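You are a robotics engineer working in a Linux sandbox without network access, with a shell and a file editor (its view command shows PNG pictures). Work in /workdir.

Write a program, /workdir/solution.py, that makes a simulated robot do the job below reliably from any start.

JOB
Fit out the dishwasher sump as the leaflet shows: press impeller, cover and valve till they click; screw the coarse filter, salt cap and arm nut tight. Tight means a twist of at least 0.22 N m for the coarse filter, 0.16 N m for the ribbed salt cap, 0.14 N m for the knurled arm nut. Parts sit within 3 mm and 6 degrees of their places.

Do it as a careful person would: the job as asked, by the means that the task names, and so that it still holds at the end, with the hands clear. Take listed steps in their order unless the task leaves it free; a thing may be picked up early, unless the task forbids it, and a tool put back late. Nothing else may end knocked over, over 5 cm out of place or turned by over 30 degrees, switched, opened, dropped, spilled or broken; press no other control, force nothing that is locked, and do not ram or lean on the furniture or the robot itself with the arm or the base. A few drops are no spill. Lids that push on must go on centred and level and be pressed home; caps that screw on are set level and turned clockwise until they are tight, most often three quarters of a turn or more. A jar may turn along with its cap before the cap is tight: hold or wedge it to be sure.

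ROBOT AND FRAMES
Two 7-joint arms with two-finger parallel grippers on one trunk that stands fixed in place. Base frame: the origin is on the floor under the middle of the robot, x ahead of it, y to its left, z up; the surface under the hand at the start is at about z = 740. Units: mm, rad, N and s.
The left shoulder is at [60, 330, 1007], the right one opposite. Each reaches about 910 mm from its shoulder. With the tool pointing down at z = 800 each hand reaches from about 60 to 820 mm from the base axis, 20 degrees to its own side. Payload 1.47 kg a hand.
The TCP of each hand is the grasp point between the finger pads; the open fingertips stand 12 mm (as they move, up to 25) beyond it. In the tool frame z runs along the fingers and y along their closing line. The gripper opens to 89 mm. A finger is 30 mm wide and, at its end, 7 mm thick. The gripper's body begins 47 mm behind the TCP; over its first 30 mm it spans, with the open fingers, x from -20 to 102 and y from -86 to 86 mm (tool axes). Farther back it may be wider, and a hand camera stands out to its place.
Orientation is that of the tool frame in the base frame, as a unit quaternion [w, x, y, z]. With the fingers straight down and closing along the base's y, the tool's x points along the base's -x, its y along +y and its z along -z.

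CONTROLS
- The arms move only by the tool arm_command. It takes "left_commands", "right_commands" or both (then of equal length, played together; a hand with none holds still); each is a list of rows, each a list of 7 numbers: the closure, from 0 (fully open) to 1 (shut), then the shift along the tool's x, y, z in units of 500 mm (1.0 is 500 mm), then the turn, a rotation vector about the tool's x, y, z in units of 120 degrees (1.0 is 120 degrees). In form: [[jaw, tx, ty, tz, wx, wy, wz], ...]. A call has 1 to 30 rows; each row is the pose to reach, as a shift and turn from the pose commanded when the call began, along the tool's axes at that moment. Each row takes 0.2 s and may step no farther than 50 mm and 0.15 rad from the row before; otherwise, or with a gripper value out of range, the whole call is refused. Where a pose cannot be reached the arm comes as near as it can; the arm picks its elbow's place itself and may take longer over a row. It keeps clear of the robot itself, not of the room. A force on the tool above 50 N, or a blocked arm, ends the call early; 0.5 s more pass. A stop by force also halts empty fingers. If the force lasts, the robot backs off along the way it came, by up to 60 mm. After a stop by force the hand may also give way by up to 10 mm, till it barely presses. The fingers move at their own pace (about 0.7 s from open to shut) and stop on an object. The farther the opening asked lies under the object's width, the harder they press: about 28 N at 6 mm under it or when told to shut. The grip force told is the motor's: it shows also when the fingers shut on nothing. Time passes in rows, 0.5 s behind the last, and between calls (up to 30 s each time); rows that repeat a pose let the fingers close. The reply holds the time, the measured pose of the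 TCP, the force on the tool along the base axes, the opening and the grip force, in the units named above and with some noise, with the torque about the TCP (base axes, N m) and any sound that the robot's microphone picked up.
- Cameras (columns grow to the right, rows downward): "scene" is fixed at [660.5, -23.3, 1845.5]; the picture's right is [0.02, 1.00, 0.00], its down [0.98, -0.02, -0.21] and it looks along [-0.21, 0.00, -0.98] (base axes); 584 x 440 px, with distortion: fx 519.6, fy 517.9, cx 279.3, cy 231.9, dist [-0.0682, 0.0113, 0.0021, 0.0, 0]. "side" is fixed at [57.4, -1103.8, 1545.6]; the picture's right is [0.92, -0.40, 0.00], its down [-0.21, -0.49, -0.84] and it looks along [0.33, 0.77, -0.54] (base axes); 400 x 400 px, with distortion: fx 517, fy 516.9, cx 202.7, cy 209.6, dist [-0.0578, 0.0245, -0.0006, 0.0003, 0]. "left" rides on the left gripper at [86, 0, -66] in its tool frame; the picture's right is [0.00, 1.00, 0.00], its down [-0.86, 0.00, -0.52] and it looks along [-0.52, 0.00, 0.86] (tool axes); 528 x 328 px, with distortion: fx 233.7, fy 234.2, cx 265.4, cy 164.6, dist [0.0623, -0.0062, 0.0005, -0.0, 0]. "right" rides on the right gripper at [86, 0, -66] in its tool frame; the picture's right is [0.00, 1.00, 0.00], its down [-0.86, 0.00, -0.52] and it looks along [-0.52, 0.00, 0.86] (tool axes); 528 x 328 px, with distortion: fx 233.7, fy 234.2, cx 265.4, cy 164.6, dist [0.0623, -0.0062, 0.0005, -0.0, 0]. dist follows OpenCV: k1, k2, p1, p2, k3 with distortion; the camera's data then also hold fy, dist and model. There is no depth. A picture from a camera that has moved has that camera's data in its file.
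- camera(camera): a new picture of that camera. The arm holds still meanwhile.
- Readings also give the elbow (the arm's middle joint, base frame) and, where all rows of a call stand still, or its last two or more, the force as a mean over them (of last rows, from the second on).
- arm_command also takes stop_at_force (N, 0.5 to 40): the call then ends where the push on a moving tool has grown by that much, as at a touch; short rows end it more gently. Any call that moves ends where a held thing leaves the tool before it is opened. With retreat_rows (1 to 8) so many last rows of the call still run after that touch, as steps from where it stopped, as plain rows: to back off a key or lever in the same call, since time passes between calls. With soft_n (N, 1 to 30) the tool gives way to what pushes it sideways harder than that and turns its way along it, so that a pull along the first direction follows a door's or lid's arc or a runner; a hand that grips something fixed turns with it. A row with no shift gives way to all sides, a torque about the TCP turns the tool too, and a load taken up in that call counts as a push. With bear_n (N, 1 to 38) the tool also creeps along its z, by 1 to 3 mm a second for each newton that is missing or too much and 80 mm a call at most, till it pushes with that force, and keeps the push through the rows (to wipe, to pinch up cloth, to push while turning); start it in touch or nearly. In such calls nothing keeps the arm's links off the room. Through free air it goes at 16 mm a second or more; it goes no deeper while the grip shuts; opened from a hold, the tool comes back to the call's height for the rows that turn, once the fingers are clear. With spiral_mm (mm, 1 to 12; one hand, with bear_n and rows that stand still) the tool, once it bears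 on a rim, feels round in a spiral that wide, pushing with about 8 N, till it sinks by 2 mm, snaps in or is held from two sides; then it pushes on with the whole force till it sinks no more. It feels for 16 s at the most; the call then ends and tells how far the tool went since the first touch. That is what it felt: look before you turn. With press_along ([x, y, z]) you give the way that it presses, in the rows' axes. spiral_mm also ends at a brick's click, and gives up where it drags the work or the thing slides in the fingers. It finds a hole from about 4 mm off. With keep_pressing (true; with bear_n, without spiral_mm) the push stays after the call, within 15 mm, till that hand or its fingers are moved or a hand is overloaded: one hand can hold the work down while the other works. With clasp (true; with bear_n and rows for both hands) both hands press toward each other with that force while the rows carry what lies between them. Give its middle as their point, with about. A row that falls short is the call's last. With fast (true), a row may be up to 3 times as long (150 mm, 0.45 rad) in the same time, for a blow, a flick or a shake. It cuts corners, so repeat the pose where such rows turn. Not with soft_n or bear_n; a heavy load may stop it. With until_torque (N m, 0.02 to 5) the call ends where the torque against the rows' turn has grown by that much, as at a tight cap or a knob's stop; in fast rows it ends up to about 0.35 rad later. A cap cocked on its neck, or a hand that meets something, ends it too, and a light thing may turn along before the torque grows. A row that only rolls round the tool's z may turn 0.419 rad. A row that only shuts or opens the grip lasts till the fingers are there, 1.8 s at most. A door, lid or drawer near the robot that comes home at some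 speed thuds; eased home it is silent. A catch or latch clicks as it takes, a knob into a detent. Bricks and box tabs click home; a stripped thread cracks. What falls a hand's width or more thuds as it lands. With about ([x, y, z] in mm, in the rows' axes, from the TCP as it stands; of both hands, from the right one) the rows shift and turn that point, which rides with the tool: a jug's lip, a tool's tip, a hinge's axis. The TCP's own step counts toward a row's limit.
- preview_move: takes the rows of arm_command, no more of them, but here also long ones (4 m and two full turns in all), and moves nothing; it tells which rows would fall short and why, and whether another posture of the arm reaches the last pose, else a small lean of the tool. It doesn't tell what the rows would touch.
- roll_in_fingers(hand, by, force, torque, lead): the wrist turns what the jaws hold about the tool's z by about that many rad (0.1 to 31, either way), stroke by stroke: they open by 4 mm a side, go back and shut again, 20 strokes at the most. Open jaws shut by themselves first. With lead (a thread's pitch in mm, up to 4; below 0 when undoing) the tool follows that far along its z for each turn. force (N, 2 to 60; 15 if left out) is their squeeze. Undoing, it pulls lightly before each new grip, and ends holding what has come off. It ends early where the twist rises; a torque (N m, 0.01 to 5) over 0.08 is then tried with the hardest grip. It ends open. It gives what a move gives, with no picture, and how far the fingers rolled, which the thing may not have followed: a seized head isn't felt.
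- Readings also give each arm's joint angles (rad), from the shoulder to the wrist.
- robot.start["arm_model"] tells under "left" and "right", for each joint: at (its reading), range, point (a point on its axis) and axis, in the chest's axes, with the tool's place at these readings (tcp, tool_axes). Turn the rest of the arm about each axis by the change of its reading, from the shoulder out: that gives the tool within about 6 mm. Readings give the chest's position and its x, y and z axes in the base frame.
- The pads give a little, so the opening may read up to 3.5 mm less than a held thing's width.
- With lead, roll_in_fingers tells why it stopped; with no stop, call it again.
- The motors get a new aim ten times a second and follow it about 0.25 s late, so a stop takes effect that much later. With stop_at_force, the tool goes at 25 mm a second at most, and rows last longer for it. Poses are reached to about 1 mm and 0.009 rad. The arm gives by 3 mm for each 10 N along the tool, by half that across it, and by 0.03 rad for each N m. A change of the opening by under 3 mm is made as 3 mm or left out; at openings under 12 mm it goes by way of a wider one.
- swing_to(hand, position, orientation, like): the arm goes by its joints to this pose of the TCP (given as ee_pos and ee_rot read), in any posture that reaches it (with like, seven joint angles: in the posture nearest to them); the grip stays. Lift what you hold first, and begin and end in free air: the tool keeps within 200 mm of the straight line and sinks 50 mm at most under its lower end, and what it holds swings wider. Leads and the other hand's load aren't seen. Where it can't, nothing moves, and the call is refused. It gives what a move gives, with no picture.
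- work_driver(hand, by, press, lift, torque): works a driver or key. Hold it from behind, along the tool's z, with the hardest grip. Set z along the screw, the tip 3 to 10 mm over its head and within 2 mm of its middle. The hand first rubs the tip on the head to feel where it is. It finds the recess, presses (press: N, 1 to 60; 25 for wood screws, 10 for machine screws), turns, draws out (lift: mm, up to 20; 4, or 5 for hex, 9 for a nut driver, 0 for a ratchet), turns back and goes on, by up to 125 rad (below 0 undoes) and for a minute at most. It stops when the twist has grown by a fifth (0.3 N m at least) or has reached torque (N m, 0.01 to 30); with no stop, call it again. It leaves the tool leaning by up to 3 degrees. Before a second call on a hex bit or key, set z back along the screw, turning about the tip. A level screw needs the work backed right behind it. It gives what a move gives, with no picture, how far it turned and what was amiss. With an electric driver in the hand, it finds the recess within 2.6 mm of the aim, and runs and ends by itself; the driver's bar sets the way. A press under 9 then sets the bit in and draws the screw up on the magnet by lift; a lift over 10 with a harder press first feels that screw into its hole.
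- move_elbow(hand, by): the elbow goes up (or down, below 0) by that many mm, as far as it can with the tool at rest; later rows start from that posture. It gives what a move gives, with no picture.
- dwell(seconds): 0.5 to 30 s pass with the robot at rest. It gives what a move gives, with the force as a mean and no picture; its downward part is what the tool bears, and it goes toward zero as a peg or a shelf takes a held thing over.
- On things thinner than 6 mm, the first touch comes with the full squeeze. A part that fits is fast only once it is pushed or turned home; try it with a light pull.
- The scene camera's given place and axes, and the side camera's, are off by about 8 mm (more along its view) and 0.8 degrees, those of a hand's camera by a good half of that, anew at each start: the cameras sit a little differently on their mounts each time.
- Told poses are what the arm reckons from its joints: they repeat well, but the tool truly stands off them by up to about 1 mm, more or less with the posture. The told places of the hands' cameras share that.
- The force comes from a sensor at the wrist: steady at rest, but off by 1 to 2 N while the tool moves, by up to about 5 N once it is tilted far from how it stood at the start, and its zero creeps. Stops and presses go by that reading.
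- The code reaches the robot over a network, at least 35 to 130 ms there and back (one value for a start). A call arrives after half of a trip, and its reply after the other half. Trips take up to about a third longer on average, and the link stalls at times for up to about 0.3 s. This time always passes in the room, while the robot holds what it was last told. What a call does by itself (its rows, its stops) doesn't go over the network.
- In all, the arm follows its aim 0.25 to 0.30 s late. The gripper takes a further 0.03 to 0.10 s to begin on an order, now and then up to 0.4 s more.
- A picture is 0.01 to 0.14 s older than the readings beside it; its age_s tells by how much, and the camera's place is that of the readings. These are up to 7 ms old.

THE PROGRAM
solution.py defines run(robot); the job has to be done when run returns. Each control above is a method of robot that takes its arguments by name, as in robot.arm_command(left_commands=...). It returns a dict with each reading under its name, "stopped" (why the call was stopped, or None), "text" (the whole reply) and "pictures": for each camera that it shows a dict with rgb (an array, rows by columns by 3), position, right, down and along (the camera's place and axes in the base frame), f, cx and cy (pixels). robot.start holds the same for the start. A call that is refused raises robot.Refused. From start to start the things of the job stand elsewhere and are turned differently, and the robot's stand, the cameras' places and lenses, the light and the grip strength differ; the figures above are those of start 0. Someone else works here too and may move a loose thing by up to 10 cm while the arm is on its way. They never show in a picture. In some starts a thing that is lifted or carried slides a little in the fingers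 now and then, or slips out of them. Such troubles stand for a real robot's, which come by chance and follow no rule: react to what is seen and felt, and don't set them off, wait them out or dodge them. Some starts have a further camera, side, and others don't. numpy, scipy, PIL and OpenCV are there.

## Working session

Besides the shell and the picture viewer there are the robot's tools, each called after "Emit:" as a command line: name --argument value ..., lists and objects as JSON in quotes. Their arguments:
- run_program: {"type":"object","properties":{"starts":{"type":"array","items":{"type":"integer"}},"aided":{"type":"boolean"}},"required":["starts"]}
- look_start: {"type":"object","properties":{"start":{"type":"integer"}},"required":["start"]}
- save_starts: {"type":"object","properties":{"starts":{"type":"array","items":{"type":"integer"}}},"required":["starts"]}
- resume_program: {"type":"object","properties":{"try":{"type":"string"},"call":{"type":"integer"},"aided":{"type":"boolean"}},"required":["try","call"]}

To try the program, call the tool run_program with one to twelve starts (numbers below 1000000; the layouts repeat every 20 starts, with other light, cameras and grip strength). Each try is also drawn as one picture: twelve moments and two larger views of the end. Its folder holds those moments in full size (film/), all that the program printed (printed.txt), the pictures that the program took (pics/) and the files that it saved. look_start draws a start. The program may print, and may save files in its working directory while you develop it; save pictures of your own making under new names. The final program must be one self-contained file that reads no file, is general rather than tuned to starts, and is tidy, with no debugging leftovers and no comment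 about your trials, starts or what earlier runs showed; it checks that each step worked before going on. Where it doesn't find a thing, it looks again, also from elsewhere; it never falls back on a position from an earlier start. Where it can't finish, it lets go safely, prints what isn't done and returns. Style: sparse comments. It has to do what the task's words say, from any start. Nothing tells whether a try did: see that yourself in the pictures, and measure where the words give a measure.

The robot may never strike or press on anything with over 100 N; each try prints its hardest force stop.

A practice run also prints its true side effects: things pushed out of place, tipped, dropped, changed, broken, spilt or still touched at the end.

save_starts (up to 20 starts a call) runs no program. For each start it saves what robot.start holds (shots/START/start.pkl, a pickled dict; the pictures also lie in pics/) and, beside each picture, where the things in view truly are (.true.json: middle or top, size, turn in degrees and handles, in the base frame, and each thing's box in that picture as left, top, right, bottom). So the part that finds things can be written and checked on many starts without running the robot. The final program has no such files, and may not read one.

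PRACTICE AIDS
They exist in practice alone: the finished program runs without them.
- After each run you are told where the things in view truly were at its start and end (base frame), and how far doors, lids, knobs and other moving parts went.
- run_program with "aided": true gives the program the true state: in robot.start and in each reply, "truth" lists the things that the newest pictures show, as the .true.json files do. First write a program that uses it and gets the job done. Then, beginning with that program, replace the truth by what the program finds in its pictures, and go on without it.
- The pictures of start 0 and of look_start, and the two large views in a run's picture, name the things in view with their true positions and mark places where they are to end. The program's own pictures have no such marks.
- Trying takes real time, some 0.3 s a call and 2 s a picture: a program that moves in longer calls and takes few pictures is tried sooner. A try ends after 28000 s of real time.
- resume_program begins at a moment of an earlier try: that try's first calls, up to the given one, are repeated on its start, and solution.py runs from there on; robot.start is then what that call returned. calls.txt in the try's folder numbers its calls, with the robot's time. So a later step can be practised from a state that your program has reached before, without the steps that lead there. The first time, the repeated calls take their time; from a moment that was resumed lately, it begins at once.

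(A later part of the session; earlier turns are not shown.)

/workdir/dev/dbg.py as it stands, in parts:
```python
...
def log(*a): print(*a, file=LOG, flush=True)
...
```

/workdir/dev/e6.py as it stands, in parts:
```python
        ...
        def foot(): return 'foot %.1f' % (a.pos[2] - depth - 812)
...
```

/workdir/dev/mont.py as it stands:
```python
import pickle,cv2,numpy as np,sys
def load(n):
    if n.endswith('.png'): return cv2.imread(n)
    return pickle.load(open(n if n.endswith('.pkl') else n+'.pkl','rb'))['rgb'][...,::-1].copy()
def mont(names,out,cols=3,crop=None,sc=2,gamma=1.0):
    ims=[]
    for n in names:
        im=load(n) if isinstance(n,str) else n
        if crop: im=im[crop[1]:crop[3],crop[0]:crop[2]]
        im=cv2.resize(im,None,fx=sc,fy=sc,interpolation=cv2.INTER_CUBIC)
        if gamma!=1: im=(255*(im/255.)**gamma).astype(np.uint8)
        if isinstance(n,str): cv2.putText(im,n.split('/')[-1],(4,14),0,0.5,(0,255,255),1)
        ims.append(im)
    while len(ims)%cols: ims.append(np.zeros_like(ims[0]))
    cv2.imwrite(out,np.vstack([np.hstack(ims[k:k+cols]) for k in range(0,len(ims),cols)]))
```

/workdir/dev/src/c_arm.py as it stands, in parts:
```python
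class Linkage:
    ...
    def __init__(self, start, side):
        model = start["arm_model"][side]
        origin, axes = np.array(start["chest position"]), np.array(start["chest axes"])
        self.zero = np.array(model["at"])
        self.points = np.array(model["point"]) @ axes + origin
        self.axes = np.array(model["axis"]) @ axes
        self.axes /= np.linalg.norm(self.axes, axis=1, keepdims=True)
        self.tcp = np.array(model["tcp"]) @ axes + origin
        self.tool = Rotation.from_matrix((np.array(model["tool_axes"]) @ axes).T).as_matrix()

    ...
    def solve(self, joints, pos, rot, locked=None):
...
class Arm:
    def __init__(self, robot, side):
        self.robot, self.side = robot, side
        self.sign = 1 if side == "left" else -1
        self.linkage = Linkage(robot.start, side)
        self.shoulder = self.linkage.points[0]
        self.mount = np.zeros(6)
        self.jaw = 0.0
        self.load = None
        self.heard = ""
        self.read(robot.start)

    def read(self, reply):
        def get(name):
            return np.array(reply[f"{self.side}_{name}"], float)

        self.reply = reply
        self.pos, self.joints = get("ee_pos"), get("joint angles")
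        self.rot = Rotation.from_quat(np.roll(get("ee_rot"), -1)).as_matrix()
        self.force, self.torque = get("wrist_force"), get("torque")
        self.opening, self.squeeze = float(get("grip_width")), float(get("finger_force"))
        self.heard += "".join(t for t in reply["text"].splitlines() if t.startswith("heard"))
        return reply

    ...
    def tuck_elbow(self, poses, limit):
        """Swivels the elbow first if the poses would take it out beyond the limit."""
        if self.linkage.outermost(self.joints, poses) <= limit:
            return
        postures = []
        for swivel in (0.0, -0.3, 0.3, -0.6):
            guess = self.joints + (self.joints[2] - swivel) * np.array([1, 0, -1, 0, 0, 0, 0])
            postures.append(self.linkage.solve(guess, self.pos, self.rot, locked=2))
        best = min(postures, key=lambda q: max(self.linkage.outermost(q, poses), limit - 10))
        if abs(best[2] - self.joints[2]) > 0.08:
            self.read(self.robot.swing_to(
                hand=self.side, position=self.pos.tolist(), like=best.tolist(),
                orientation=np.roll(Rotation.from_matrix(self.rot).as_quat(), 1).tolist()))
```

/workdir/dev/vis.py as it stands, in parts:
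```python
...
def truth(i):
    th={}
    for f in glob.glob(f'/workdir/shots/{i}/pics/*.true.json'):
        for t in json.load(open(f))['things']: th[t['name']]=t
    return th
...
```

```bash
cd /workdir/dev; cat > src/a_model.py <<'EOF'
"""Fits out the dishwasher sump in the order of the leaflet. Units: mm, rad, N, N m."""
from dataclasses import dataclass

import cv2
import numpy as np
from scipy.ndimage import gaussian_filter1d
from scipy.spatial.transform import Rotation

UP = np.array([0.0, 0.0, 1.0])
TABLE = 740.0
BOARD_HALF = np.array([160.0, 430.0])
BOARD_THICK = 22.0
DECK_HALF = np.array([85.0, 130.0])
DECK_HEIGHT = 50.0

# Places on the housing, from the middle of its deck.
PORT, WELL, SUMP, NECK, TOWER = (53, 30), (51, 90), (-33, 64), (-46, -92), (12, -30)

# Red over green, green over blue, log brightness over the board's; then their spreads.
COLOURS = {
    "red": ((0.40, 0.05, 0.3), (0.15, 0.08, 1.0)),
    "orange": ((0.30, 0.17, 0.1), (0.13, 0.09, 1.0)),
    "yellow": ((0.08, 0.22, 0.4), (0.07, 0.10, 1.0)),
    "green": ((-0.09, 0.02, 0.2), (0.05, 0.03, 0.9)),
    "cream": ((0.03, 0.06, 1.0), (0.04, 0.03, 0.6)),
    "white": ((0.02, 0.03, 0.9), (0.04, 0.04, 0.7)),
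    "grey": ((0.01, 0.01, 0.3), (0.04, 0.035, 0.9)),
    "black": ((0.02, 0.03, -0.9), (0.06, 0.06, 0.8)),
}


class Trouble(Exception):
    """A step went wrong in a way that another attempt may mend."""


def rot_z(angle):
    c, s = np.cos(angle), np.sin(angle)
    return np.array([[c, -s, 0], [s, c, 0], [0, 0, 1.0]])


def rotvec(matrix):
    return Rotation.from_matrix(matrix).as_rotvec()


def turned(vector):
    return cv2.Rodrigues(np.asarray(vector, float))[0]


def wrap(angle, period=2 * np.pi):
    return (angle + period / 2) % period - period / 2


def flat(vector):
    return np.linalg.norm(np.asarray(vector)[..., :2], axis=-1)


def tool(yaw, lean=0.0):
    """Fingers down with the camera toward yaw; lean tips the fingers toward the camera."""
    return rot_z(yaw) @ turned([0, -lean, 0]) @ np.diag([1.0, -1.0, -1.0])


def fingertip(opening):
    """How far the fingertips stand beyond the TCP."""
    return np.sqrt(55 ** 2 - (opening / 2 - 9) ** 2) - 30


def finger_points(opening, side):
    tip, inner = fingertip(opening), opening / 2
    profile = [(inner, tip), (inner + 7, tip), (inner + 13, tip - 25), (inner + 22, tip - 38),
               (inner + 42, -47), (inner, -47)]
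    return np.array([(x, side * y, z) for y, z in profile for x in (-15, 0, 15)])


def hand_points(opening):
    """Points on the outside of the gripper and its camera, in the tool frame."""
    body = [(x, y, -47) for x in (-20, 20) for y in (-50, -25, 0, 25, 50)]
    body += [(x, y, z) for x in (50, 76, 102) for y in (-25, 0, 25) for z in (-47, -95)]
    body += [(x, y, -150) for x, y in ((-85, 0), (0, 60), (0, -60))]
    return np.vstack([finger_points(opening, 1), finger_points(opening, -1), body])


def ring(radius, height, wall=0, middle=(0, 0)):
    """Edge points as (point, tangent, normal); with a normal, only shown where that wall is seen."""
    angle = np.linspace(0, 2 * np.pi, 4 * int(4 + radius / 4), endpoint=False)
    out = np.c_[np.cos(angle), np.sin(angle), 0 * angle]
    return np.stack([np.r_[middle, height] + radius * out, np.cross(UP, out), wall * out], axis=1)


def stroke(start, end, height, spacing=7):
    start, end = np.r_[start, height], np.r_[end, height]
    length = flat(end - start)
    count = int(length / spacing) + 1
    return np.array([(start + (end - start) * (k + 0.5) / count, (end - start) / length, np.zeros(3))
                     for k in range(count)])


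def rectangle(half, height, middle=(0, 0), spacing=7):
    corners = np.array([(1, 1), (-1, 1), (-1, -1), (1, -1), (1, 1)]) * half + middle
    return np.vstack([stroke(a, b, height, spacing) for a, b in zip(corners, corners[1:])])


class Shape:
    """How a thing looks: its edges, a ring of points in its colour, and the turn that repeats it."""

    def __init__(self, edges, colour, patch, period=0.0):
        self.edges, self.colour, self.period = np.vstack(edges), colour, period
        self.patch = ring(*patch)[::2, 0]
        self.size = flat(self.edges[:, 0]).max()


def disc(radius, height, colour, hole=0.0):
    edges = [ring(radius, height), ring(radius, 0, 1)]
    if hole:
        edges.append(ring(hole, height))
    if height < hole:
        edges.append(ring(hole, 0, -1))
    return Shape(edges, colour, ((radius + hole) / 2, height))


HOUSING = Shape([rectangle(DECK_HALF, 0), rectangle((45.4, 61.7), 4, SUMP, 12),
                 rectangle((42.7, 59), 4, SUMP, 12), ring(29.5, 0, 0, SUMP), ring(8.7, 0, 0, PORT),
                 ring(22, 8, 0, WELL), ring(18, 8, 0, WELL), ring(21.5, 18, 0, NECK), ring(17, 18, 0, NECK),
                 ring(15, 34, 0, TOWER), ring(7, 59, 0, TOWER)], "grey", (75, 0), 2 * np.pi)


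@dataclass(eq=False)
class Part:
    name: str
    shape: Shape
    half: tuple           # half sizes in plan; one number for a round part
    height: float
    width: float          # across the grip, which lies along the part's x
    grip: float           # fingertips over the part's foot
    place: tuple
    entry: float          # foot over the deck where it first meets the housing
    rest: float           # the same where it rests before it is pressed or screwed
    seat: float           # the same when fitted
    fit: str = "lay"      # or "press" or "screw"
    torque: float = 0.0
    pitch: float = 0.0
    offset: float = 0.0   # of the grip from the middle, for a part taken by its wall
    foot: np.ndarray = None
    yaw: float = 0.0
    fitted: bool = False

    @property
    def depth(self):
        """How far its foot hangs under the TCP."""
        return self.grip + fingertip(self.width)


def kit():
    """The parts in the order of the leaflet."""
    valve = Shape([ring(11.5, 28.7), ring(11.5, 15, 1)], "red", (6, 28.7))
    impeller = Shape([ring(16, 3), ring(16, 0, 1), ring(6.2, 24)], "white", (3, 24))
    micro = Shape([ring(28.6, 46), ring(25.4, 46)], "grey", (27, 46))
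    plate = Shape([rectangle((42, 58), 3), ring(33.5, 12), ring(29.3, 12)], "grey", (31.4, 12), np.pi)
    coarse = Shape([ring(33, 40), ring(21, 40)] + [stroke((x, -27), (x, 27), 55, 4) for x in (-5, 5)],
                   "green", (27, 40), np.pi)
    spray = Shape([stroke((20.9 * x, 15 * y), (8.9 * x, 115 * y), 14) for x in (-1, 1) for y in (-1, 1)]
                  + [ring(7.8, 14)], "grey", (14, 14), np.pi)
    return [
        Part("check valve", valve, (11.5,), 28.7, 22.4, 19, PORT, 0, -15, -16, "press"),
        Part("pump impeller", impeller, (16,), 24, 12, 15.5, WELL, 8, -6, -7, "press"),
        Part("micro filter", micro, (28.6,), 46, 57, 38, SUMP, 0, -34, -34),
        Part("pump cover", disc(26, 22, "cream"), (26,), 22, 51.2, 8, WELL, 17, 1, 0, "press"),
        Part("seal ring", disc(28, 4, "orange", 22.25), (28,), 4, 11.6, 1.6, NECK, 18, 16.4, 0, offset=22.2),
        Part("flat filter", plate, (42, 58), 22, 66.8, 4.5, SUMP, 12, 0, 0),
        Part("ribbed salt cap", disc(27, 19, "grey"), (27,), 19, 54, 6, NECK, 18, 11, 5, "screw", 0.16, 3),
        Part("coarse filter", coarse, (33,), 56, 10, 42.5, SUMP, 12, -21.5, -23.3, "screw", 0.22),
        Part("bearing ring", disc(16, 7, "white", 7.4), (16,), 7, 32, 1, TOWER, 73, 34, 34),
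        Part("short spray arm", spray, (21, 125), 14, 42, 2.5, TOWER, 73, 41, 41),
        Part("thrust washer", disc(13, 4, "yellow", 7.4), (13,), 4, 26, 0.6, TOWER, 73, 55, 55),
        Part("knurled arm nut", disc(14.6, 18, "black"), (14.6,), 18, 29.8, 5, TOWER, 73, 67, 60,
             "screw", 0.14, 1.5),
    ]
EOF
cat > src/b_vision.py <<'EOF'
def plan_gap(points, solid):
    """The distance in plan from an upright prism, given as (middle of top, yaw, half sizes, bottom)."""
    top, yaw, half, _ = solid
    local = (points - top) @ rot_z(yaw)
    if len(half) == 1:
        return flat(local) - half[0]
    return (np.abs(local[..., :2]) - half).max(axis=-1)


def chroma(rgb):
    total = rgb.sum(axis=-1) + 30
    return (rgb[..., 0] - rgb[..., 1]) / total, (rgb[..., 1] - rgb[..., 2]) / total


def is_blue(rgb):
    red, green = chroma(rgb)
    return (red < -0.035) & (green < -0.02) & (red + green < -0.08)


class View:
    """A picture and its camera; that of a hand also knows the tool's pose and hides the fingers."""

    def __init__(self, picture, arm=None):
        self.rgb = picture["rgb"].astype(np.float32)
        self.focal = np.array([picture["f"], picture.get("fy", picture["f"])])
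        self.centre = np.array([picture["cx"], picture["cy"]])
        self.distortion = picture.get("dist", np.zeros(5))
        self.origin = np.array(picture["position"], float)
        self.axes = np.array([picture["right"], picture["down"], picture["along"]]).T
        self.mount = np.zeros(6)
        self.usable = np.zeros(self.rgb.shape[:2], np.uint8)
        self.usable[5:-5, 5:-5] = 1
        blue = self.rgb[is_blue(self.rgb)]
        self.light = np.median(blue.mean(axis=1)) if len(blue) > 2000 else 80.0
        if arm:
            self.origin -= arm.bias * UP
            self.mount = arm.mount
            self.tool_rot = self.axes @ arm.camera_axes.T
            self.tool_pos = self.origin - self.tool_rot @ arm.camera_place
            for side in (1, -1):
                finger = self.project(self.tool_pos + finger_points(arm.opening, side) @ self.tool_rot.T)
                hull = cv2.convexHull(finger.round().astype(np.int32))
                cv2.fillConvexPoly(self.usable, hull, 0)
                cv2.polylines(self.usable, [hull], True, 0, 7)

    def project(self, points, mount=None):
        mount = self.mount if mount is None else mount
        local = (points - self.origin - self.axes @ mount[:3]) @ (self.axes @ turned(mount[3:]))
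        x, y = (np.clip(local[..., k] / np.maximum(local[..., 2], 1), -2, 2) for k in (0, 1))
        k1, k2, p1, p2, k3 = self.distortion
        r2 = x * x + y * y
        held = np.minimum(r2, 2.5)
        gain = 1 + held * (k1 + held * (k2 + held * k3))
        return self.centre + self.focal * np.stack([x * gain + 2 * p1 * x * y + p2 * (r2 + 2 * x * x),
                                                    y * gain + 2 * p2 * x * y + p1 * (r2 + 2 * y * y)], axis=-1)

    def sample(self, pixels):
        """The colours at a 2D array of pixels, and whether each may be used."""
        pixels = pixels.astype(np.float32)
        return (cv2.remap(self.rgb, pixels, None, cv2.INTER_CUBIC, borderMode=cv2.BORDER_REPLICATE),
                cv2.remap(self.usable, pixels, None, cv2.INTER_NEAREST) > 0)

    def plan(self, xs, ys, height):
        """The picture as it would lie on a level plane."""
        return self.sample(self.project(np.stack(np.broadcast_arrays(xs[:, None], ys, height), axis=-1)))

    def shows(self, points, solids=()):
        seen = self.sample(self.project(points)[None])[1][0]
        rise = (self.origin - points) / (self.origin - points)[:, 2:]
        for solid in solids:
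            room = solid[0][2] - points[:, 2]
            heights = np.linspace(np.maximum(solid[3] - points[:, 2], 0), room, 6)
            crossed = (plan_gap(points + heights[..., None] * rise, solid) < 2).any(axis=0)
            seen &= ~(crossed & (room > 4.5))
        return seen

    def likeness(self, rgb, colour):
        features = np.stack([*chroma(rgb), np.log(np.maximum(rgb.mean(axis=-1), 5) / self.light)], axis=-1)
        middle, spread = COLOURS[colour]
        return np.exp(-0.5 * (((features - middle) / spread) ** 2).sum(axis=-1))

    def edges_near(self, points, tangents, window):
        """For each point the nearest marked edge across its tangent: pixel, normal, and if there is one."""
        pixels = self.project(points)
        normals = (self.project(points + 0.5 * tangents) - pixels)[:, ::-1] * (1, -1)
        normals /= np.linalg.norm(normals, axis=1, keepdims=True) + 1e-9
        steps = np.arange(-window - 2, window + 2.1, 0.5)
        profiles, _ = self.sample(pixels[:, None] + steps[:, None] * normals[:, None])
        slope = 2 * np.linalg.norm(gaussian_filter1d(profiles, 1.0, axis=1, order=1), axis=2)
        before, at, after = slope[:, 3:-5], slope[:, 4:-4], slope[:, 5:-3]
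        merit = ((at >= before) & (at > after) & (at > 5)) * np.sqrt(at) * np.exp(-(steps[4:-4] / window) ** 2)
        best = np.arange(len(points)), merit.argmax(axis=1)
        shift = steps[4:-4][best[1]] + 0.25 * (before - after)[best] / np.minimum((before - 2 * at + after)[best], -1e-6)
        return pixels + shift[:, None] * normals, normals, merit.max(axis=1) > 0


@dataclass
class Sighting:
    foot: np.ndarray
    rot: np.ndarray
    shown: float = 0.0    # share of the thing's edges that lie in view
    support: float = 0.0  # share of those that the picture has
    colour: float = 0.0
    matches: tuple = None

    @property
    def yaw(self):
        return np.arctan2(self.rot[1, 0], self.rot[0, 0])

    @property
    def tilt(self):
        return np.arccos(min(self.rot[2, 2], 1))

    @property
    def score(self):
        return self.support * min(self.shown / 0.5, 1) * min(self.colour / 0.4, 1)


def robust_solve(residuals, values, spread, scale):
    """Least squares that ignores outliers; each value is drawn toward zero, less the wider its spread."""
    values, free = values.copy(), np.flatnonzero(spread)
    for _ in range(4):
        miss = residuals(values)
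        slopes = np.array([(residuals(values + 1e-4 * np.eye(len(values))[k]) - miss) / 1e-4 for k in free])
        weighted = slopes / (1 + (miss / scale) ** 2) / (2 * scale) ** 2
        pull = spread[free] ** -2.0
        values[free] -= np.linalg.solve(weighted @ slopes.T + np.diag(pull), weighted @ miss + pull * values[free])
    return values


def fit(view, shape, foot, rot, spread, solids=(), windows=(4, 3, 2, 1.5), pivot=0.0):
    """Moves a shape onto the picture's edges; spread is its freedom along and about its own axes."""
    def pose(values):
        new = rot @ turned(values[3:])
        return foot + rot @ (values[:3] + pivot * UP) - pivot * new[:, 2], new

    def residuals(values):
        origin, axes = pose(values)
        return ((view.project(origin + model @ axes.T) - pixels) * normals).sum(axis=1)

    values = np.zeros(6)
    for window in windows:
        origin, axes = pose(values)
        points, tangents, walls = (shape.edges @ axes.T).transpose(1, 0, 2)
        points = points + origin
        facing = (walls * (view.origin - points)).sum(axis=1) >= 25 * np.linalg.norm(walls, axis=1)
        seen = facing & view.shows(points, solids)
        pixels, normals, found = view.edges_near(points, tangents, window)
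        model, pixels, normals = (a[seen & found] for a in (shape.edges[:, 0], pixels, normals))
        if len(model) < 8:
            return Sighting(origin, axes, seen.sum() / facing.sum())
        values = robust_solve(residuals, values, np.array(spread, float), window / 5)
    origin, axes = pose(values)
    patch = origin + shape.patch @ axes.T
    likeness = view.likeness(view.sample(view.project(patch)[None])[0][0], shape.colour)[view.shows(patch, solids)]
    return Sighting(origin, axes, seen.sum() / facing.sum(), (np.abs(residuals(values)) < 0.8).sum() / seen.sum(),
                    np.median(likeness) if len(likeness) else 0.0, (model, pixels, normals))


def candidates(view, shape, middle, span, count=4):
    """Likely poses (foot, yaw) of an upright shape within span of middle, at its height."""
    cell = max(1.0, shape.size / 40)
    margin = int(shape.size / cell) + 2
    xs, ys = (c + cell * np.arange(-int(s / cell) - margin, int(s / cell) + margin + 1) for c, s in zip(middle, span))
    edges = shape.edges[~shape.edges[:, 2].any(axis=1)]
    edges = edges[::len(edges) // 64 + 1]
    layers = {}
    for height in set(edges[:, 0, 2]):
        rgb, usable = view.plan(xs, ys, middle[2] + height)
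        rgb = cv2.GaussianBlur(rgb, (0, 0), 0.7)
        dx, dy = np.gradient(rgb, axis=(0, 1))
        twice = ((dx + 1j * dy) ** 2).sum(axis=2) * usable / ((dx * dx + dy * dy).sum(axis=2) + 60)
        for sector in range(8):
            layer = (-twice * np.exp(-1j * sector * np.pi / 4)).real.astype(np.float32)
            layers[height, sector] = cv2.GaussianBlur(layer, (0, 0), 0.8)
    rgb, usable = view.plan(xs, ys, middle[2] + shape.patch[0, 2])

    def mean_at(points, maps):
        cells = np.round(points[:, :2] / cell).astype(int) + margin
        return sum(m[i:i + len(xs) - 2 * margin:2, j:j + len(ys) - 2 * margin:2] for (i, j), m in zip(cells, maps)) / len(cells)

    colour = mean_at(shape.patch, [view.likeness(rgb, shape.colour) * usable] * len(shape.patch))
    yaws = np.arange(0, shape.period + 1e-6, 2 * cell / shape.size)
    scores = []
    for yaw in yaws:
        sectors = np.round((np.arctan2(edges[:, 1, 1], edges[:, 1, 0]) + yaw) * 8 / np.pi).astype(int) % 8
        scores.append(mean_at(edges[:, 0] @ rot_z(yaw).T, [layers[k] for k in zip(edges[:, 0, 2], sectors)]))
    best_yaw, score = yaws[np.argmax(scores, axis=0)], np.max(scores, axis=0) * np.minimum(colour + 0.05, 0.4)
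    found = []
    for _ in range(count):
        i, j = np.unravel_index(score.argmax(), score.shape)
        found.append((np.array([xs[margin + 2 * i], ys[margin + 2 * j], middle[2]]), best_yaw[i, j]))
        score[max(i - 3, 0):i + 4, max(j - 3, 0):j + 4] = -1
    return found


def calibrate(views, sightings, deck_height):
    """The hand camera's true seat on its mount, from views of the housing with the hand turned."""
    guess = np.r_[np.mean([s.foot[:2] for s in sightings], axis=0), deck_height]

    def residuals(values):
        origin, axes = guess + np.r_[values[6:8], 0], rot_z(sightings[0].yaw + values[8])
        return np.concatenate([((view.project(origin + model @ axes.T, values[:6]) - pixels) * normals).sum(axis=1)
                               for view, (model, pixels, normals) in zip(views, [s.matches for s in sightings])])

    values = np.zeros(9)
    for scale in (5, 1, 0.4):
        values = robust_solve(residuals, values, np.array([4, 4, 4, 0.01, 0.01, 0.01, 20, 20, 0.1]), scale)
    return values[:6], guess + np.r_[values[6:8], 0], sightings[0].yaw + values[8], np.median(np.abs(residuals(values)))


def find_board(views):
    """The blue board's middle and yaw, and the share of it that shows."""
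    cell, height = 5.0, TABLE + BOARD_THICK
    grid = np.arange(-750, 751, cell)
    plans = [view.plan(grid + 550, grid, height) for view in views]
    blue = np.max([is_blue(rgb) & usable for rgb, usable in plans], axis=0).astype(np.float32)
    size = (2 * BOARD_HALF[::-1] / cell).astype(int) + 1
    results = []
    for yaw in np.radians(np.arange(-30, 31, 2)):
        spin = cv2.getRotationMatrix2D((len(grid) // 2, len(grid) // 2), -np.degrees(yaw), 1)
        straight = cv2.warpAffine(blue, spin, blue.shape)
        share = cv2.blur(straight, tuple(size - 4)) + cv2.blur(straight, tuple(size))
        score = cv2.GaussianBlur(share - cv2.blur(straight, tuple(size + 12)), (0, 0), 2)
        i, j = np.unravel_index(score.argmax(), score.shape)
        results.append((score[i, j], rot_z(yaw) @ [grid[i], grid[j], height] + [550, 0, 0], yaw, share[i, j] / 2))
    return max(results, key=lambda r: r[0])[1:]
EOF
python3 - <<'EOF'
s=open('src/c_arm.py').read()
s=s.replace('''        self.mount = np.zeros(6)
''','''        self.mount = np.zeros(6)
        self.bias = 0.0
''').replace('''        self.read(robot.start)

''','''        self.read(robot.start)
        camera = View(robot.start["pictures"][side])
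        self.camera_place = self.rot.T @ (camera.origin - self.pos)
        self.camera_axes = self.rot.T @ camera.axes

''').replace('''get("ee_pos"), get("joint''','''get("ee_pos") - self.bias * UP, get("joint''').replace('position=self.pos.tolist()','position=(self.pos + self.bias * UP).tolist()')
open('src/c_arm.py','w').write(s)
EOF
cat > off.py <<'EOF'
import sys,glob,pickle,time,types,os
sys.path.insert(0,'/workdir/dev')
import vis
for f in sorted(glob.glob('/workdir/dev/src/*.py')): exec(compile(open(f).read(),f,'exec'))
np.set_printoptions(precision=2,suppress=True,linewidth=200)
def arms(i):
    r=types.SimpleNamespace(start=vis.start(i)); return {s:Arm(r,s) for s in('left','right')}
def V(path,arm):
    p=pickle.load(open(path+'.pkl','rb')); arm.opening=p['opening']; v=View(p,arm); v.truth={t['name']:t for t in p.get('truth',[])}; return v
def draw(v,items,sc=2):
    im=cv2.resize(np.clip(v.rgb*(0.6+0.4*v.usable[...,None]),0,255).astype(np.uint8)[...,::-1],None,fx=sc,fy=sc,interpolation=cv2.INTER_CUBIC)
    for s in items:
        if s.matches is None: continue
        for u in v.project(s.foot+s.matches[0]@s.rot.T): cv2.circle(im,tuple(int(round(x)) for x in (u+.5)*sc-.5),1,(0,0,255),-1)
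    return im
EOF
cat > /tmp/t1.py <<'EOF'
exec(open('/workdir/dev/off.py').read())
for i in range(20):
    s=vis.start(i); T=np.array(vis.truth(i)['sump housing']['centre'])+[0,11,0]; o=[]
    for cams in (('scene','left','right','side'),('scene','left','right'),('left','right')):
        t=time.time(); c,y,sh=find_board([View(s['pictures'][k]) for k in cams]); o.append('%s %4.0f %.2f'%((c-T)[:2].round(),np.degrees(y),sh))
    print(i,' | '.join(o),'%.2f'%(time.time()-t))
EOF
python3 /tmp/t1.py
```

```text
0 [ 2. 10.]    0 0.80 | [ 2. 15.]    0 0.79 | [2. 5.]    0 0.63 0.06
1 [-3. -5.]    0 0.77 | [-3. -5.]    0 0.75 | [-8. -5.]    0 0.62 0.06
2 [-3. 10.]    0 0.83 | [ 2. 10.]    0 0.79 | [-8.  0.]    0 0.63 0.06
3 [-13.  -5.]    0 0.79 | [-8. -5.]    0 0.73 | [-8.  0.]    0 0.58 0.07
4 [2. 5.]    0 0.77 | [2. 5.]    0 0.73 | [2. 5.]    0 0.67 0.06
5 [ 2. -5.]    0 0.80 | [ 2. -5.]    0 0.72 | [-3. 35.]    0 0.61 0.06
6 [-3. 10.]    0 0.82 | [-3. 15.]    0 0.81 | [ 2. 10.]    0 0.62 0.07
7 [2. 5.]    0 0.78 | [2. 5.]    0 0.77 | [2. 5.]    0 0.63 0.06
8 [20. -5.]   -2 0.83 | [12. -5.]    0 0.76 | [-3.  0.]    0 0.67 0.06
9 [-3.  0.]    0 0.83 | [7. 0.]    0 0.75 | [2. 0.]    0 0.69 0.07
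10 [-3.  0.]    0 0.82 | [-3.  0.]    0 0.76 | [-3.  5.]    0 0.62 0.06
11 [-3. -5.]    0 0.79 | [ 2. -5.]    0 0.73 | [-3.  0.]    0 0.64 0.06
12 [-3. -5.]    0 0.85 | [-3. -5.]    0 0.75 | [-3.  0.]    0 0.65 0.07
13 [-3.  5.]    0 0.81 | [-3.  5.]    0 0.77 | [-3.  0.]    0 0.66 0.06
14 [7. 0.]    0 0.80 | [7. 0.]    0 0.75 | [7. 0.]    0 0.70 0.06
15 [-3.  0.]    0 0.77 | [-8. -5.]    0 0.69 | [-13.   0.]    0 0.60 0.06
16 [7. 5.]    0 0.78 | [7. 5.]    0 0.76 | [7. 5.]    0 0.67 0.06
17 [-3. -5.]    0 0.82 | [ 2. -5.]    0 0.71 | [22.  0.]    0 0.56 0.06
18 [ 2. 10.]    0 0.77 | [ 2. 20.]    0 0.67 | [10.  8.]    2 0.56 0.07
19 [-3.  0.]    0 0.75 | [-3.  5.]    0 0.73 | [-3.  5.]    0 0.67 0.06
```

```bash
cd /workdir/dev; cat >> src/b_vision.py <<'EOF'


def search(view, shape, middle, span, spread, solids=(), windows=(4, 3, 2, 1.5)):
    """Sightings of an upright shape around middle, the best first."""
    sightings = [fit(view, shape, foot, rot_z(yaw), spread, solids, windows)
                 for foot, yaw in candidates(view, shape, middle, span)]
    return sorted(sightings, key=lambda s: -s.score)
EOF
cat > /tmp/t2.py <<'EOF'
exec(open('/workdir/dev/off.py').read())
import glob
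M={}
for d in sorted(glob.glob('/workdir/runs/00[89]_*')):
    i=int(d.split('start')[1]); A=arms(i); T=np.array(vis.truth(i)['sump housing']['centre'])+[0,11,-11]
    sol=[(T+np.r_[p,t],0,h,762) for p,t,h in ((WELL,8,(22,)),(NECK,18,(22,)),(TOWER,34,(18,)),(TOWER,59,(7,)),(TOWER,73,(4,)))]
    for side,a in A.items():
        vs=[V(f'{d}/{side}_h{k}',a) for k in (0,1)]; t=time.time()
        S=[search(v,HOUSING,T+[9,-12,0],(60,60),(20,20,6,.015,.015,.1),(),(9,6,4,3,2)) for v in vs]
        t=time.time()-t
        ss=[fit(v,HOUSING,s[0].foot,s[0].rot,(20,20,6,.015,.015,.1),sol,(2,1.5)) for v,s in zip(vs,S)]
        m,c,y,r=calibrate(vs,ss,812); M[i,side]=m
        print(i,side,'%.1fs'%t,[('%.2f/%.2f/%.2f'%(s.shown,s.support,s.colour)) for s in ss],m*[1,1,1,57,57,57],(c-T)[:2],'%.2f %.2f'%(np.degrees(wrap(y)),r))
pickle.dump(M,open('/workdir/dev/mounts.pkl','wb'))
EOF
python3 /tmp/t2.py
```

```text
0 left 0.2s ['0.83/0.94/0.14', '0.81/0.95/0.47'] [ 2.07 -1.46 -4.77  0.64  0.13  0.01] [ 0.53 -0.27] 0.14 0.16
0 right 0.2s ['0.52/0.91/0.33', '0.59/0.89/0.35'] [ 6.3  -1.27 -7.47 -0.26 -0.15 -0.31] [-0.21  0.62] 0.17 0.17
2 left 0.2s ['0.79/0.87/0.29', '0.73/0.93/0.61'] [ 3.84  2.05  2.14 -0.16  0.18 -0.04] [0.69 0.17] -0.31 0.22
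2 right 0.2s ['0.81/0.92/0.61', '0.86/0.63/0.75'] [-1.36 -0.53  5.97 -0.13 -0.26 -0.1 ] [-0.23 -0.52] -0.17 0.27
3 left 0.2s ['0.80/0.92/0.28', '0.77/0.93/0.69'] [ 2.82 -1.15 -2.51 -0.58  0.21  0.03] [-0.62  0.21] 0.45 0.16
3 right 0.2s ['0.81/0.97/0.49', '0.86/0.94/0.58'] [ 0.5   3.64 -2.17  0.1   0.21  0.13] [1.04 0.48] -0.05 0.17
4 left 0.2s ['0.83/0.91/0.37', '0.78/0.89/0.74'] [-1.63 -1.49 -2.87  0.37 -0.05  0.03] [0.71 0.14] -0.06 0.25
4 right 0.2s ['0.79/0.94/0.54', '0.86/0.93/0.61'] [-3.4   1.07 -0.02 -0.07 -0.11  0.07] [-0.2  -0.54] 0.07 0.18
5 left 0.2s ['0.82/0.90/0.49', '0.79/0.92/0.84'] [ 0.14  3.82  1.92  0.28 -0.13 -0.1 ] [ 0.07 -0.24] 0.45 0.22
5 right 0.2s ['0.80/0.93/0.52', '0.84/0.96/0.57'] [ 4.4  -0.76  9.13 -0.37  0.21 -0.02] [-0.14 -0.65] -0.42 0.18
9 left 0.2s ['0.82/0.85/0.75', '0.76/0.91/0.93'] [ 1.67  4.43  1.11  0.04 -0.33 -0.26] [0.45 1.47] -0.17 0.24
9 right 0.2s ['0.82/0.94/0.74', '0.89/0.96/0.92'] [ 1.43  0.24 -1.85  0.11 -0.05 -0.09] [ 0.33 -1.18] 0.57 0.14
1 left 0.2s ['0.81/0.87/0.60', '0.76/0.92/0.83'] [-1.81  1.83  0.37 -0.36  0.28  0.25] [-1.14  0.51] -0.32 0.22
1 right 0.2s ['0.81/0.95/0.41', '0.85/0.94/0.51'] [ 7.81 -0.24  6.32 -0.47  0.06 -0.26] [0.46 0.87] 0.22 0.21
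11 left 0.2s ['0.58/0.95/0.51', '0.54/0.93/0.79'] [-4.13 -1.52 -8.4  -0.42  0.19  0.26] [ 1.16 -0.21] 0.10 0.15
11 right 0.2s ['0.82/0.95/0.51', '0.89/0.96/0.67'] [ 1.22 -1.42 -0.09 -0.23 -0.07 -0.09] [-0.28 -0.14] -0.50 0.18
13 left 0.2s ['0.81/0.96/0.53', '0.78/0.96/0.82'] [-0.67 -1.61  1.34  0.12  0.14  0.09] [-0.16  1.1 ] -0.04 0.18
13 right 0.2s ['0.81/0.95/0.56', '0.88/0.96/0.69'] [-0.09  3.9  -1.09 -0.12  0.13  0.08] [-0.03 -0.58] -0.50 0.15
18 left 0.2s ['0.82/0.92/0.25', '0.79/0.92/0.65'] [ 1.23 -2.    0.07  0.04 -0.15 -0.13] [-1.44  0.09] -0.29 0.21
18 right 0.2s ['0.83/0.97/0.39', '0.89/0.96/0.52'] [-1.69 -4.19  0.28 -0.33 -0.19 -0.04] [ 0.27 -0.5 ] -0.19 0.17
19 left 0.2s ['0.81/0.95/0.32', '0.77/0.96/0.64'] [-5.82 -1.59  8.55 -0.31  0.18  0.32] [-0.06 -0.67] -0.09 0.21
19 right 0.2s ['0.81/0.96/0.18', '0.89/0.66/0.27'] [-2.14  2.07 10.31 -0.33 -0.33 -0.11] [0.77 0.17] -0.04 0.25
7 left 0.2s ['0.79/0.96/0.45', '0.74/0.75/0.75'] [-1.54  0.98  9.88  0.15 -0.19 -0.05] [1.28 1.41] 0.13 0.28
7 right 0.2s ['0.82/0.95/0.32', '0.86/0.54/0.39'] [ 0.72 -2.37  2.97  0.07  0.01 -0.01] [-0.1   0.23] -0.17 0.27
```

```bash
cd /workdir/dev; python3 - <<'EOF'
s=open('src/a_model.py').read()
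s=s.replace('''    "black":''','''    "steel": ((0.01, 0.02, 0.6), (0.06, 0.06, 1.5)),
    "black":''').replace('"grey", (75, 0)','"steel", (55, 0)').replace('ring(29.3, 12)], "grey"','ring(29.3, 12)], "steel"').replace('ring(25.4, 46)], "grey"','ring(25.4, 46)], "steel"')
open('src/a_model.py','w').write(s)
EOF
cat > /tmp/t2.py <<'EOF'
exec(open('/workdir/dev/off.py').read())
import glob
M={}
for d in sorted(glob.glob('/workdir/runs/00[89]_*')):
    i=int(d.split('start')[1]); A=arms(i); T=np.array(vis.truth(i)['sump housing']['centre'])+[0,11,-11]
    sol=[(T+np.r_[p,t],0,h,762) for p,t,h in ((WELL,8,(22,)),(NECK,18,(22,)),(TOWER,34,(18,)),(TOWER,59,(7,)),(TOWER,73,(4,)))]
    for side,a in A.items():
        vs=[V(f'{d}/{side}_h{k}',a) for k in (0,1)]; t=time.time()
        ss=[max((search(v,HOUSING,T+[9,-12,z],(60,60),(20,20,6,.015,.015,.1),(),(7,5,4,3,2))[0] for z in (-8,0,8)),key=lambda s:s.score) for v in vs]
        t=time.time()-t; s0=[round(s.score,2) for s in ss]
        for k in range(2):
            a.mount[:],c,y,r=calibrate(vs,ss,812)
            ss=[fit(v,HOUSING,c,rot_z(y),(2,2,1,.003,.003,.01),sol,(3,2,1.5)) for v in vs]
        m=a.mount.copy(); M[i,side]=m
        print(i,side[0],'%.1fs'%t,*s0,*[('%.2f'%(s.support)) for s in ss],m*[1,1,1,57,57,57],(c-T)[:2],'%.2f %.2f'%(np.degrees(wrap(y)),r),ss[0].foot-ss[1].foot)
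pickle.dump(M,open('/workdir/dev/mounts.pkl','wb'))
EOF
python3 /tmp/t2.py | cut -c1-130
cat > /tmp/t3.py <<'EOF'
exec(open('/workdir/dev/off.py').read())
M=pickle.load(open('/workdir/dev/mounts.pkl','rb')); R={}
for d in sorted(glob.glob('/workdir/runs/00[89]_*')):
    i=int(d.split('start')[1]); A=arms(i); TT=vis.truth(i); T=np.array(TT['sump housing']['centre'])+[0,11,-61]
    for side,a in A.items():
        a.mount[:]=M[i,side]; v=V(f'{d}/{side}_kit',a)
        for p in kit():
            t=time.time(); S=search(v,p.shape,T+[0,a.sign*280,8*(p.name=='flat filter')],(165,160),(3,3,1,0,0,.1*bool(p.shape.period))); t=time.time()-t
            c=np.array(TT[p.name]['centre']); r=R.setdefault(p.name,dict(ok=[],bad=[],err=[],t=[])); r['t'].append(t)
            good=[s for s in S if flat(s.foot-c)<5]; bad=[s for s in S if flat(s.foot-c)>=5]
            if (c[1]>T[1])==(side=='left'):
                r['ok'].append(good[0].score if good else 0)
                if good: r['err'].append(flat(good[0].foot-c))
            if bad:
                n=min(TT,key=lambda n:flat(np.array(TT[n]['centre'])-bad[0].foot)); r['bad'].append((round(bad[0].score,2),n))
for n,r in R.items(): print('%-16s'%n,'%.2fs'%np.mean(r['t']),np.sort(r['ok'])[[0,1,6]],'err %.1f'%max(r['err']),[(float(a),b) for a,b in sorted(r['bad'])[::-1][:2]])
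EOF
python3 /tmp/t3.py
```

```text
0 l 0.6s 0.9 0.93 0.94 0.96 [ 2.1  -1.57 -4.78  0.62  0.12 -0.  ] [ 0.54 -0.26] 0.14 0.17 [ 0.01  0.02 -0.12]
0 r 0.6s 0.92 0.89 0.93 0.94 [ 6.69 -1.09 -7.63 -0.22 -0.23 -0.37] [-0.25  0.59] 0.17 0.22 [-0.01  0.03  0.29]
2 l 0.6s 0.86 0.9 0.88 0.92 [ 3.85  2.04  2.13 -0.17  0.17 -0.04] [0.68 0.17] -0.30 0.21 [ 0.   -0.02  0.26]
2 r 0.6s 0.91 0.9 0.92 0.93 [-2.06 -0.29  6.38 -0.11 -0.15 -0.01] [-0.22 -0.82] -0.16 0.20 [ 0.03 -0.03 -0.16]
3 l 0.6s 0.9 0.91 0.92 0.94 [ 2.88 -1.17 -2.51 -0.59  0.2   0.02] [-0.62  0.22] 0.46 0.17 [-0.    0.01  0.  ]
3 r 0.6s 0.95 0.9 0.98 0.94 [ 0.49  3.67 -2.17  0.11  0.21  0.13] [1.04 0.48] -0.06 0.17 [-0.   -0.03 -0.19]
4 l 0.6s 0.91 0.87 0.92 0.89 [-1.61 -1.54 -2.88  0.36 -0.06  0.03] [0.71 0.14] -0.06 0.24 [-0.04  0.01  0.21]
4 r 0.6s 0.93 0.9 0.95 0.94 [-3.37  1.11 -0.02 -0.07 -0.11  0.07] [-0.2  -0.54] 0.07 0.18 [0.01 0.   0.1 ]
5 l 0.6s 0.88 0.91 0.90 0.92 [ 0.1   3.83  1.92  0.29 -0.12 -0.1 ] [ 0.07 -0.24] 0.45 0.22 [-0.02 -0.01  0.17]
5 r 0.6s 0.94 0.93 0.95 0.97 [ 4.47 -0.76  9.13 -0.37  0.2  -0.03] [-0.15 -0.66] -0.41 0.18 [ 0.01 -0.04 -0.21]
9 l 0.6s 0.83 0.9 0.85 0.91 [ 1.59  4.37  1.09  0.03 -0.32 -0.25] [0.45 1.49] -0.18 0.24 [-0.01 -0.   -0.01]
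9 r 0.6s 0.91 0.93 0.93 0.96 [ 1.47  0.25 -1.85  0.12 -0.06 -0.09] [ 0.32 -1.18] 0.58 0.14 [-0.02  0.    0.19]
1 l 0.6s 0.86 0.91 0.86 0.94 [-1.87  1.81  0.36 -0.37  0.29  0.26] [-1.14  0.52] -0.33 0.23 [ 0.01  0.05 -0.22]
1 r 0.6s 0.94 0.92 0.96 0.96 [ 7.91 -0.23  6.32 -0.47  0.04 -0.28] [0.45 0.87] 0.23 0.20 [-0.03  0.04  0.48]
11 l 0.6s 0.91 0.93 0.94 0.94 [-3.89 -2.01 -8.43 -0.53  0.14  0.22] [ 1.19 -0.2 ] 0.10 0.16 [-0.    0.01  0.07]
11 r 0.6s 0.94 0.92 0.95 0.96 [ 1.23 -1.42 -0.09 -0.23 -0.07 -0.09] [-0.28 -0.14] -0.50 0.19 [-0.03  0.04  0.46]
13 l 0.6s 0.93 0.95 0.96 0.96 [-0.66 -1.63  1.34  0.12  0.13  0.09] [-0.16  1.11] -0.04 0.18 [ 0.02  0.03 -0.19]
13 r 0.6s 0.94 0.95 0.95 0.96 [-0.07  3.91 -1.09 -0.12  0.13  0.08] [-0.03 -0.58] -0.50 0.15 [ 0.02 -0.01 -0.08]
18 l 0.6s 0.91 0.9 0.91 0.92 [ 1.21 -1.96  0.06  0.05 -0.15 -0.13] [-1.44  0.09] -0.29 0.21 [-0.    0.01  0.06]
18 r 0.6s 0.95 0.94 0.97 0.96 [-1.65 -4.15  0.28 -0.32 -0.2  -0.05] [ 0.26 -0.5 ] -0.19 0.17 [ 0.02 -0.02 -0.14]
19 l 0.6s 0.93 0.95 0.95 0.97 [-5.81 -1.62  8.55 -0.31  0.18  0.32] [-0.07 -0.67] -0.10 0.21 [-0.03 -0.01  0.  ]
19 r 0.6s 0.95 0.95 0.97 0.97 [-2.23  2.38 10.6  -0.27 -0.33 -0.13] [0.75 0.  ] 0.04 0.15 [-0.01 -0.02 -0.02]
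7 l 0.6s 0.94 0.93 0.96 0.95 [-1.67  0.51 10.06  0.04 -0.13 -0.02] [1.23 1.51] 0.20 0.23 [-0.05 -0.05  0.38]
7 r 0.6s 0.94 0.93 0.95 0.95 [ 0.22 -1.72  3.26  0.19  0.08  0.04] [-0.1  -0.07] -0.14 0.19 [-0.02  0.02  0.24]
check valve      0.06s [0.76 0.76 0.82] err 1.9 [(0.41, 'check valve'), (0.39, 'check valve')]
pump impeller    0.08s [0.81 0.86 0.89] err 2.2 [(0.74, 'flat filter'), (0.72, 'bearing ring')]
micro filter     0.07s [1. 1. 1.] err 2.6 [(0.75, 'flat filter'), (0.75, 'flat filter')]
pump cover       0.06s [0.82 0.88 0.93] err 2.2 [(0.48, 'short spray arm'), (0.48, 'pump cover')]
seal ring        0.07s [0.71 0.73 0.77] err 2.0 [(0.25, 'seal ring'), (0.2, 'seal ring')]
flat filter      0.08s [0.86 0.88 0.93] err 2.8 [(0.72, 'micro filter'), (0.72, 'flat filter')]
ribbed salt cap  0.07s [0.93 0.95 0.96] err 2.3 [(0.84, 'pump cover'), (0.63, 'micro filter')]
coarse filter    0.14s [0.71 0.72 0.75] err 2.1 [(0.45, 'coarse filter'), (0.43, 'micro filter')]
bearing ring     0.06s [0.86 0.88 0.93] err 2.0 [(0.8, 'flat filter'), (0.75, 'flat filter')]
short spray arm  0.05s [0.56 0.56 0.69] err 2.1 [(0.6, 'short spray arm'), (0.54, 'short spray arm')]
thrust washer    0.06s [0.79 0.79 0.85] err 1.3 [(0.47, 'flat filter'), (0.43, 'micro filter')]
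knurled arm nut  0.06s [0.43 0.56 0.93] err 1.9 [(0.74, 'flat filter'), (0.72, 'micro filter')]
```

```bash
cd /workdir/dev; python3 - <<'EOF'
s=open('src/b_vision.py').read()
old=s[s.index('        steps = np.arange(-window'):s.index('@dataclass\nclass Sighting')]
new='''        steps = np.arange(-window - 2, window + 2.1, 0.5)
        across, along = pixels[:, None] + steps[:, None] * normals[:, None], normals[:, None, ::-1] * (1, -1)
        left, middle, right = (self.sample(across + k * along)[0] for k in (-1, 0, 1))
        slope = np.linalg.norm(gaussian_filter1d(left + 2 * middle + right, 1.0, axis=1, order=1), axis=2) / 2
        skew = np.linalg.norm(gaussian_filter1d(left - right, 1.0, axis=1), axis=2)[:, 4:-4] / 2
        before, at, after = slope[:, 3:-5], slope[:, 4:-4], slope[:, 5:-3]
        peaks = (at >= before) & (at > after) & (at > 4) & (skew < 0.4 * at)
        merit = peaks * np.sqrt(at) * np.exp(-(steps[4:-4] / window) ** 2)
        best = np.arange(len(points)), merit.argmax(axis=1)
        bend = np.minimum((before - 2 * at + after)[best], -1e-6)
        shift = steps[4:-4][best[1]] + 0.25 * (before - after)[best] / bend
        return pixels + shift[:, None] * normals, normals, merit.max(axis=1) > 0


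'''
open('src/b_vision.py','w').write(s.replace(old,new))
EOF
python3 /tmp/t3.py
cat > /tmp/t4.py <<'EOF'
exec(open('/workdir/dev/off.py').read())
from mont import mont
M=pickle.load(open('/workdir/dev/mounts.pkl','rb')); L=[]
for d in sorted(glob.glob('/workdir/runs/00[89]_*')):
    i=int(d.split('start')[1]); A=arms(i); TT=vis.truth(i); T=np.array(TT['sump housing']['centre'])+[0,11,-61]
    a=A['right']; a.mount[:]=M[i,'right']; v=V(f'{d}/right_kit',a); S=[]
    for p in kit():
        c=np.array(TT[p.name]['centre'])
        if c[1]<T[1]: S.append(search(v,p.shape,np.r_[c[:2],762],(10,10),(3,3,1,0,0,.1*bool(p.shape.period)))[0])
    L.append((S[-1].score,draw(v,S,3)[100:700,400:1250],[(round(s.shown,2),round(s.support,2),round(s.colour,2)) for s in (S[3],S[-1])]))
L.sort(key=lambda l:l[0]); print([np.array(l[2]) for l in L[:2]]); mont([l[1] for l in L[:2]],'/tmp/a04.png',2,sc=1)
EOF
python3 /tmp/t4.py
```

```text
check valve      0.06s [0.76 0.76 0.82] err 1.8 [(0.38, 'check valve'), (0.31, 'check valve')]
pump impeller    0.09s [0.75 0.77 0.83] err 2.3 [(0.46, 'flat filter'), (0.45, 'bearing ring')]
micro filter     0.08s [1. 1. 1.] err 2.6 [(0.77, 'flat filter'), (0.75, 'flat filter')]
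pump cover       0.07s [0.82 0.85 0.93] err 2.1 [(0.52, 'pump cover'), (0.45, 'pump cover')]
seal ring        0.08s [0.72 0.74 0.77] err 2.0 [(0.29, 'seal ring'), (0.26, 'seal ring')]
flat filter      0.09s [0.83 0.84 0.89] err 2.8 [(0.7, 'micro filter'), (0.62, 'micro filter')]
ribbed salt cap  0.08s [0.89 0.91 0.93] err 2.3 [(0.82, 'pump cover'), (0.53, 'micro filter')]
coarse filter    0.16s [0.64 0.64 0.69] err 2.1 [(0.27, 'coarse filter'), (0.24, 'micro filter')]
bearing ring     0.07s [0.8  0.84 0.88] err 2.0 [(0.58, 'bearing ring'), (0.55, 'bearing ring')]
short spray arm  0.06s [0.64 0.66 0.75] err 1.8 [(0.51, 'short spray arm'), (0.48, 'short spray arm')]
thrust washer    0.07s [0.79 0.79 0.84] err 1.3 [(0.34, 'flat filter'), (0.3, 'bearing ring')]
knurled arm nut  0.07s [0.45 0.55 0.9 ] err 1.8 [(0.5, 'knurled arm nut'), (0.49, 'micro filter')]
[array([[1.  , 1.  , 0.77],
       [1.  , 0.95, 0.19]]), array([[1.  , 0.71, 0.9 ],
       [1.  , 0.88, 0.25]])]
```

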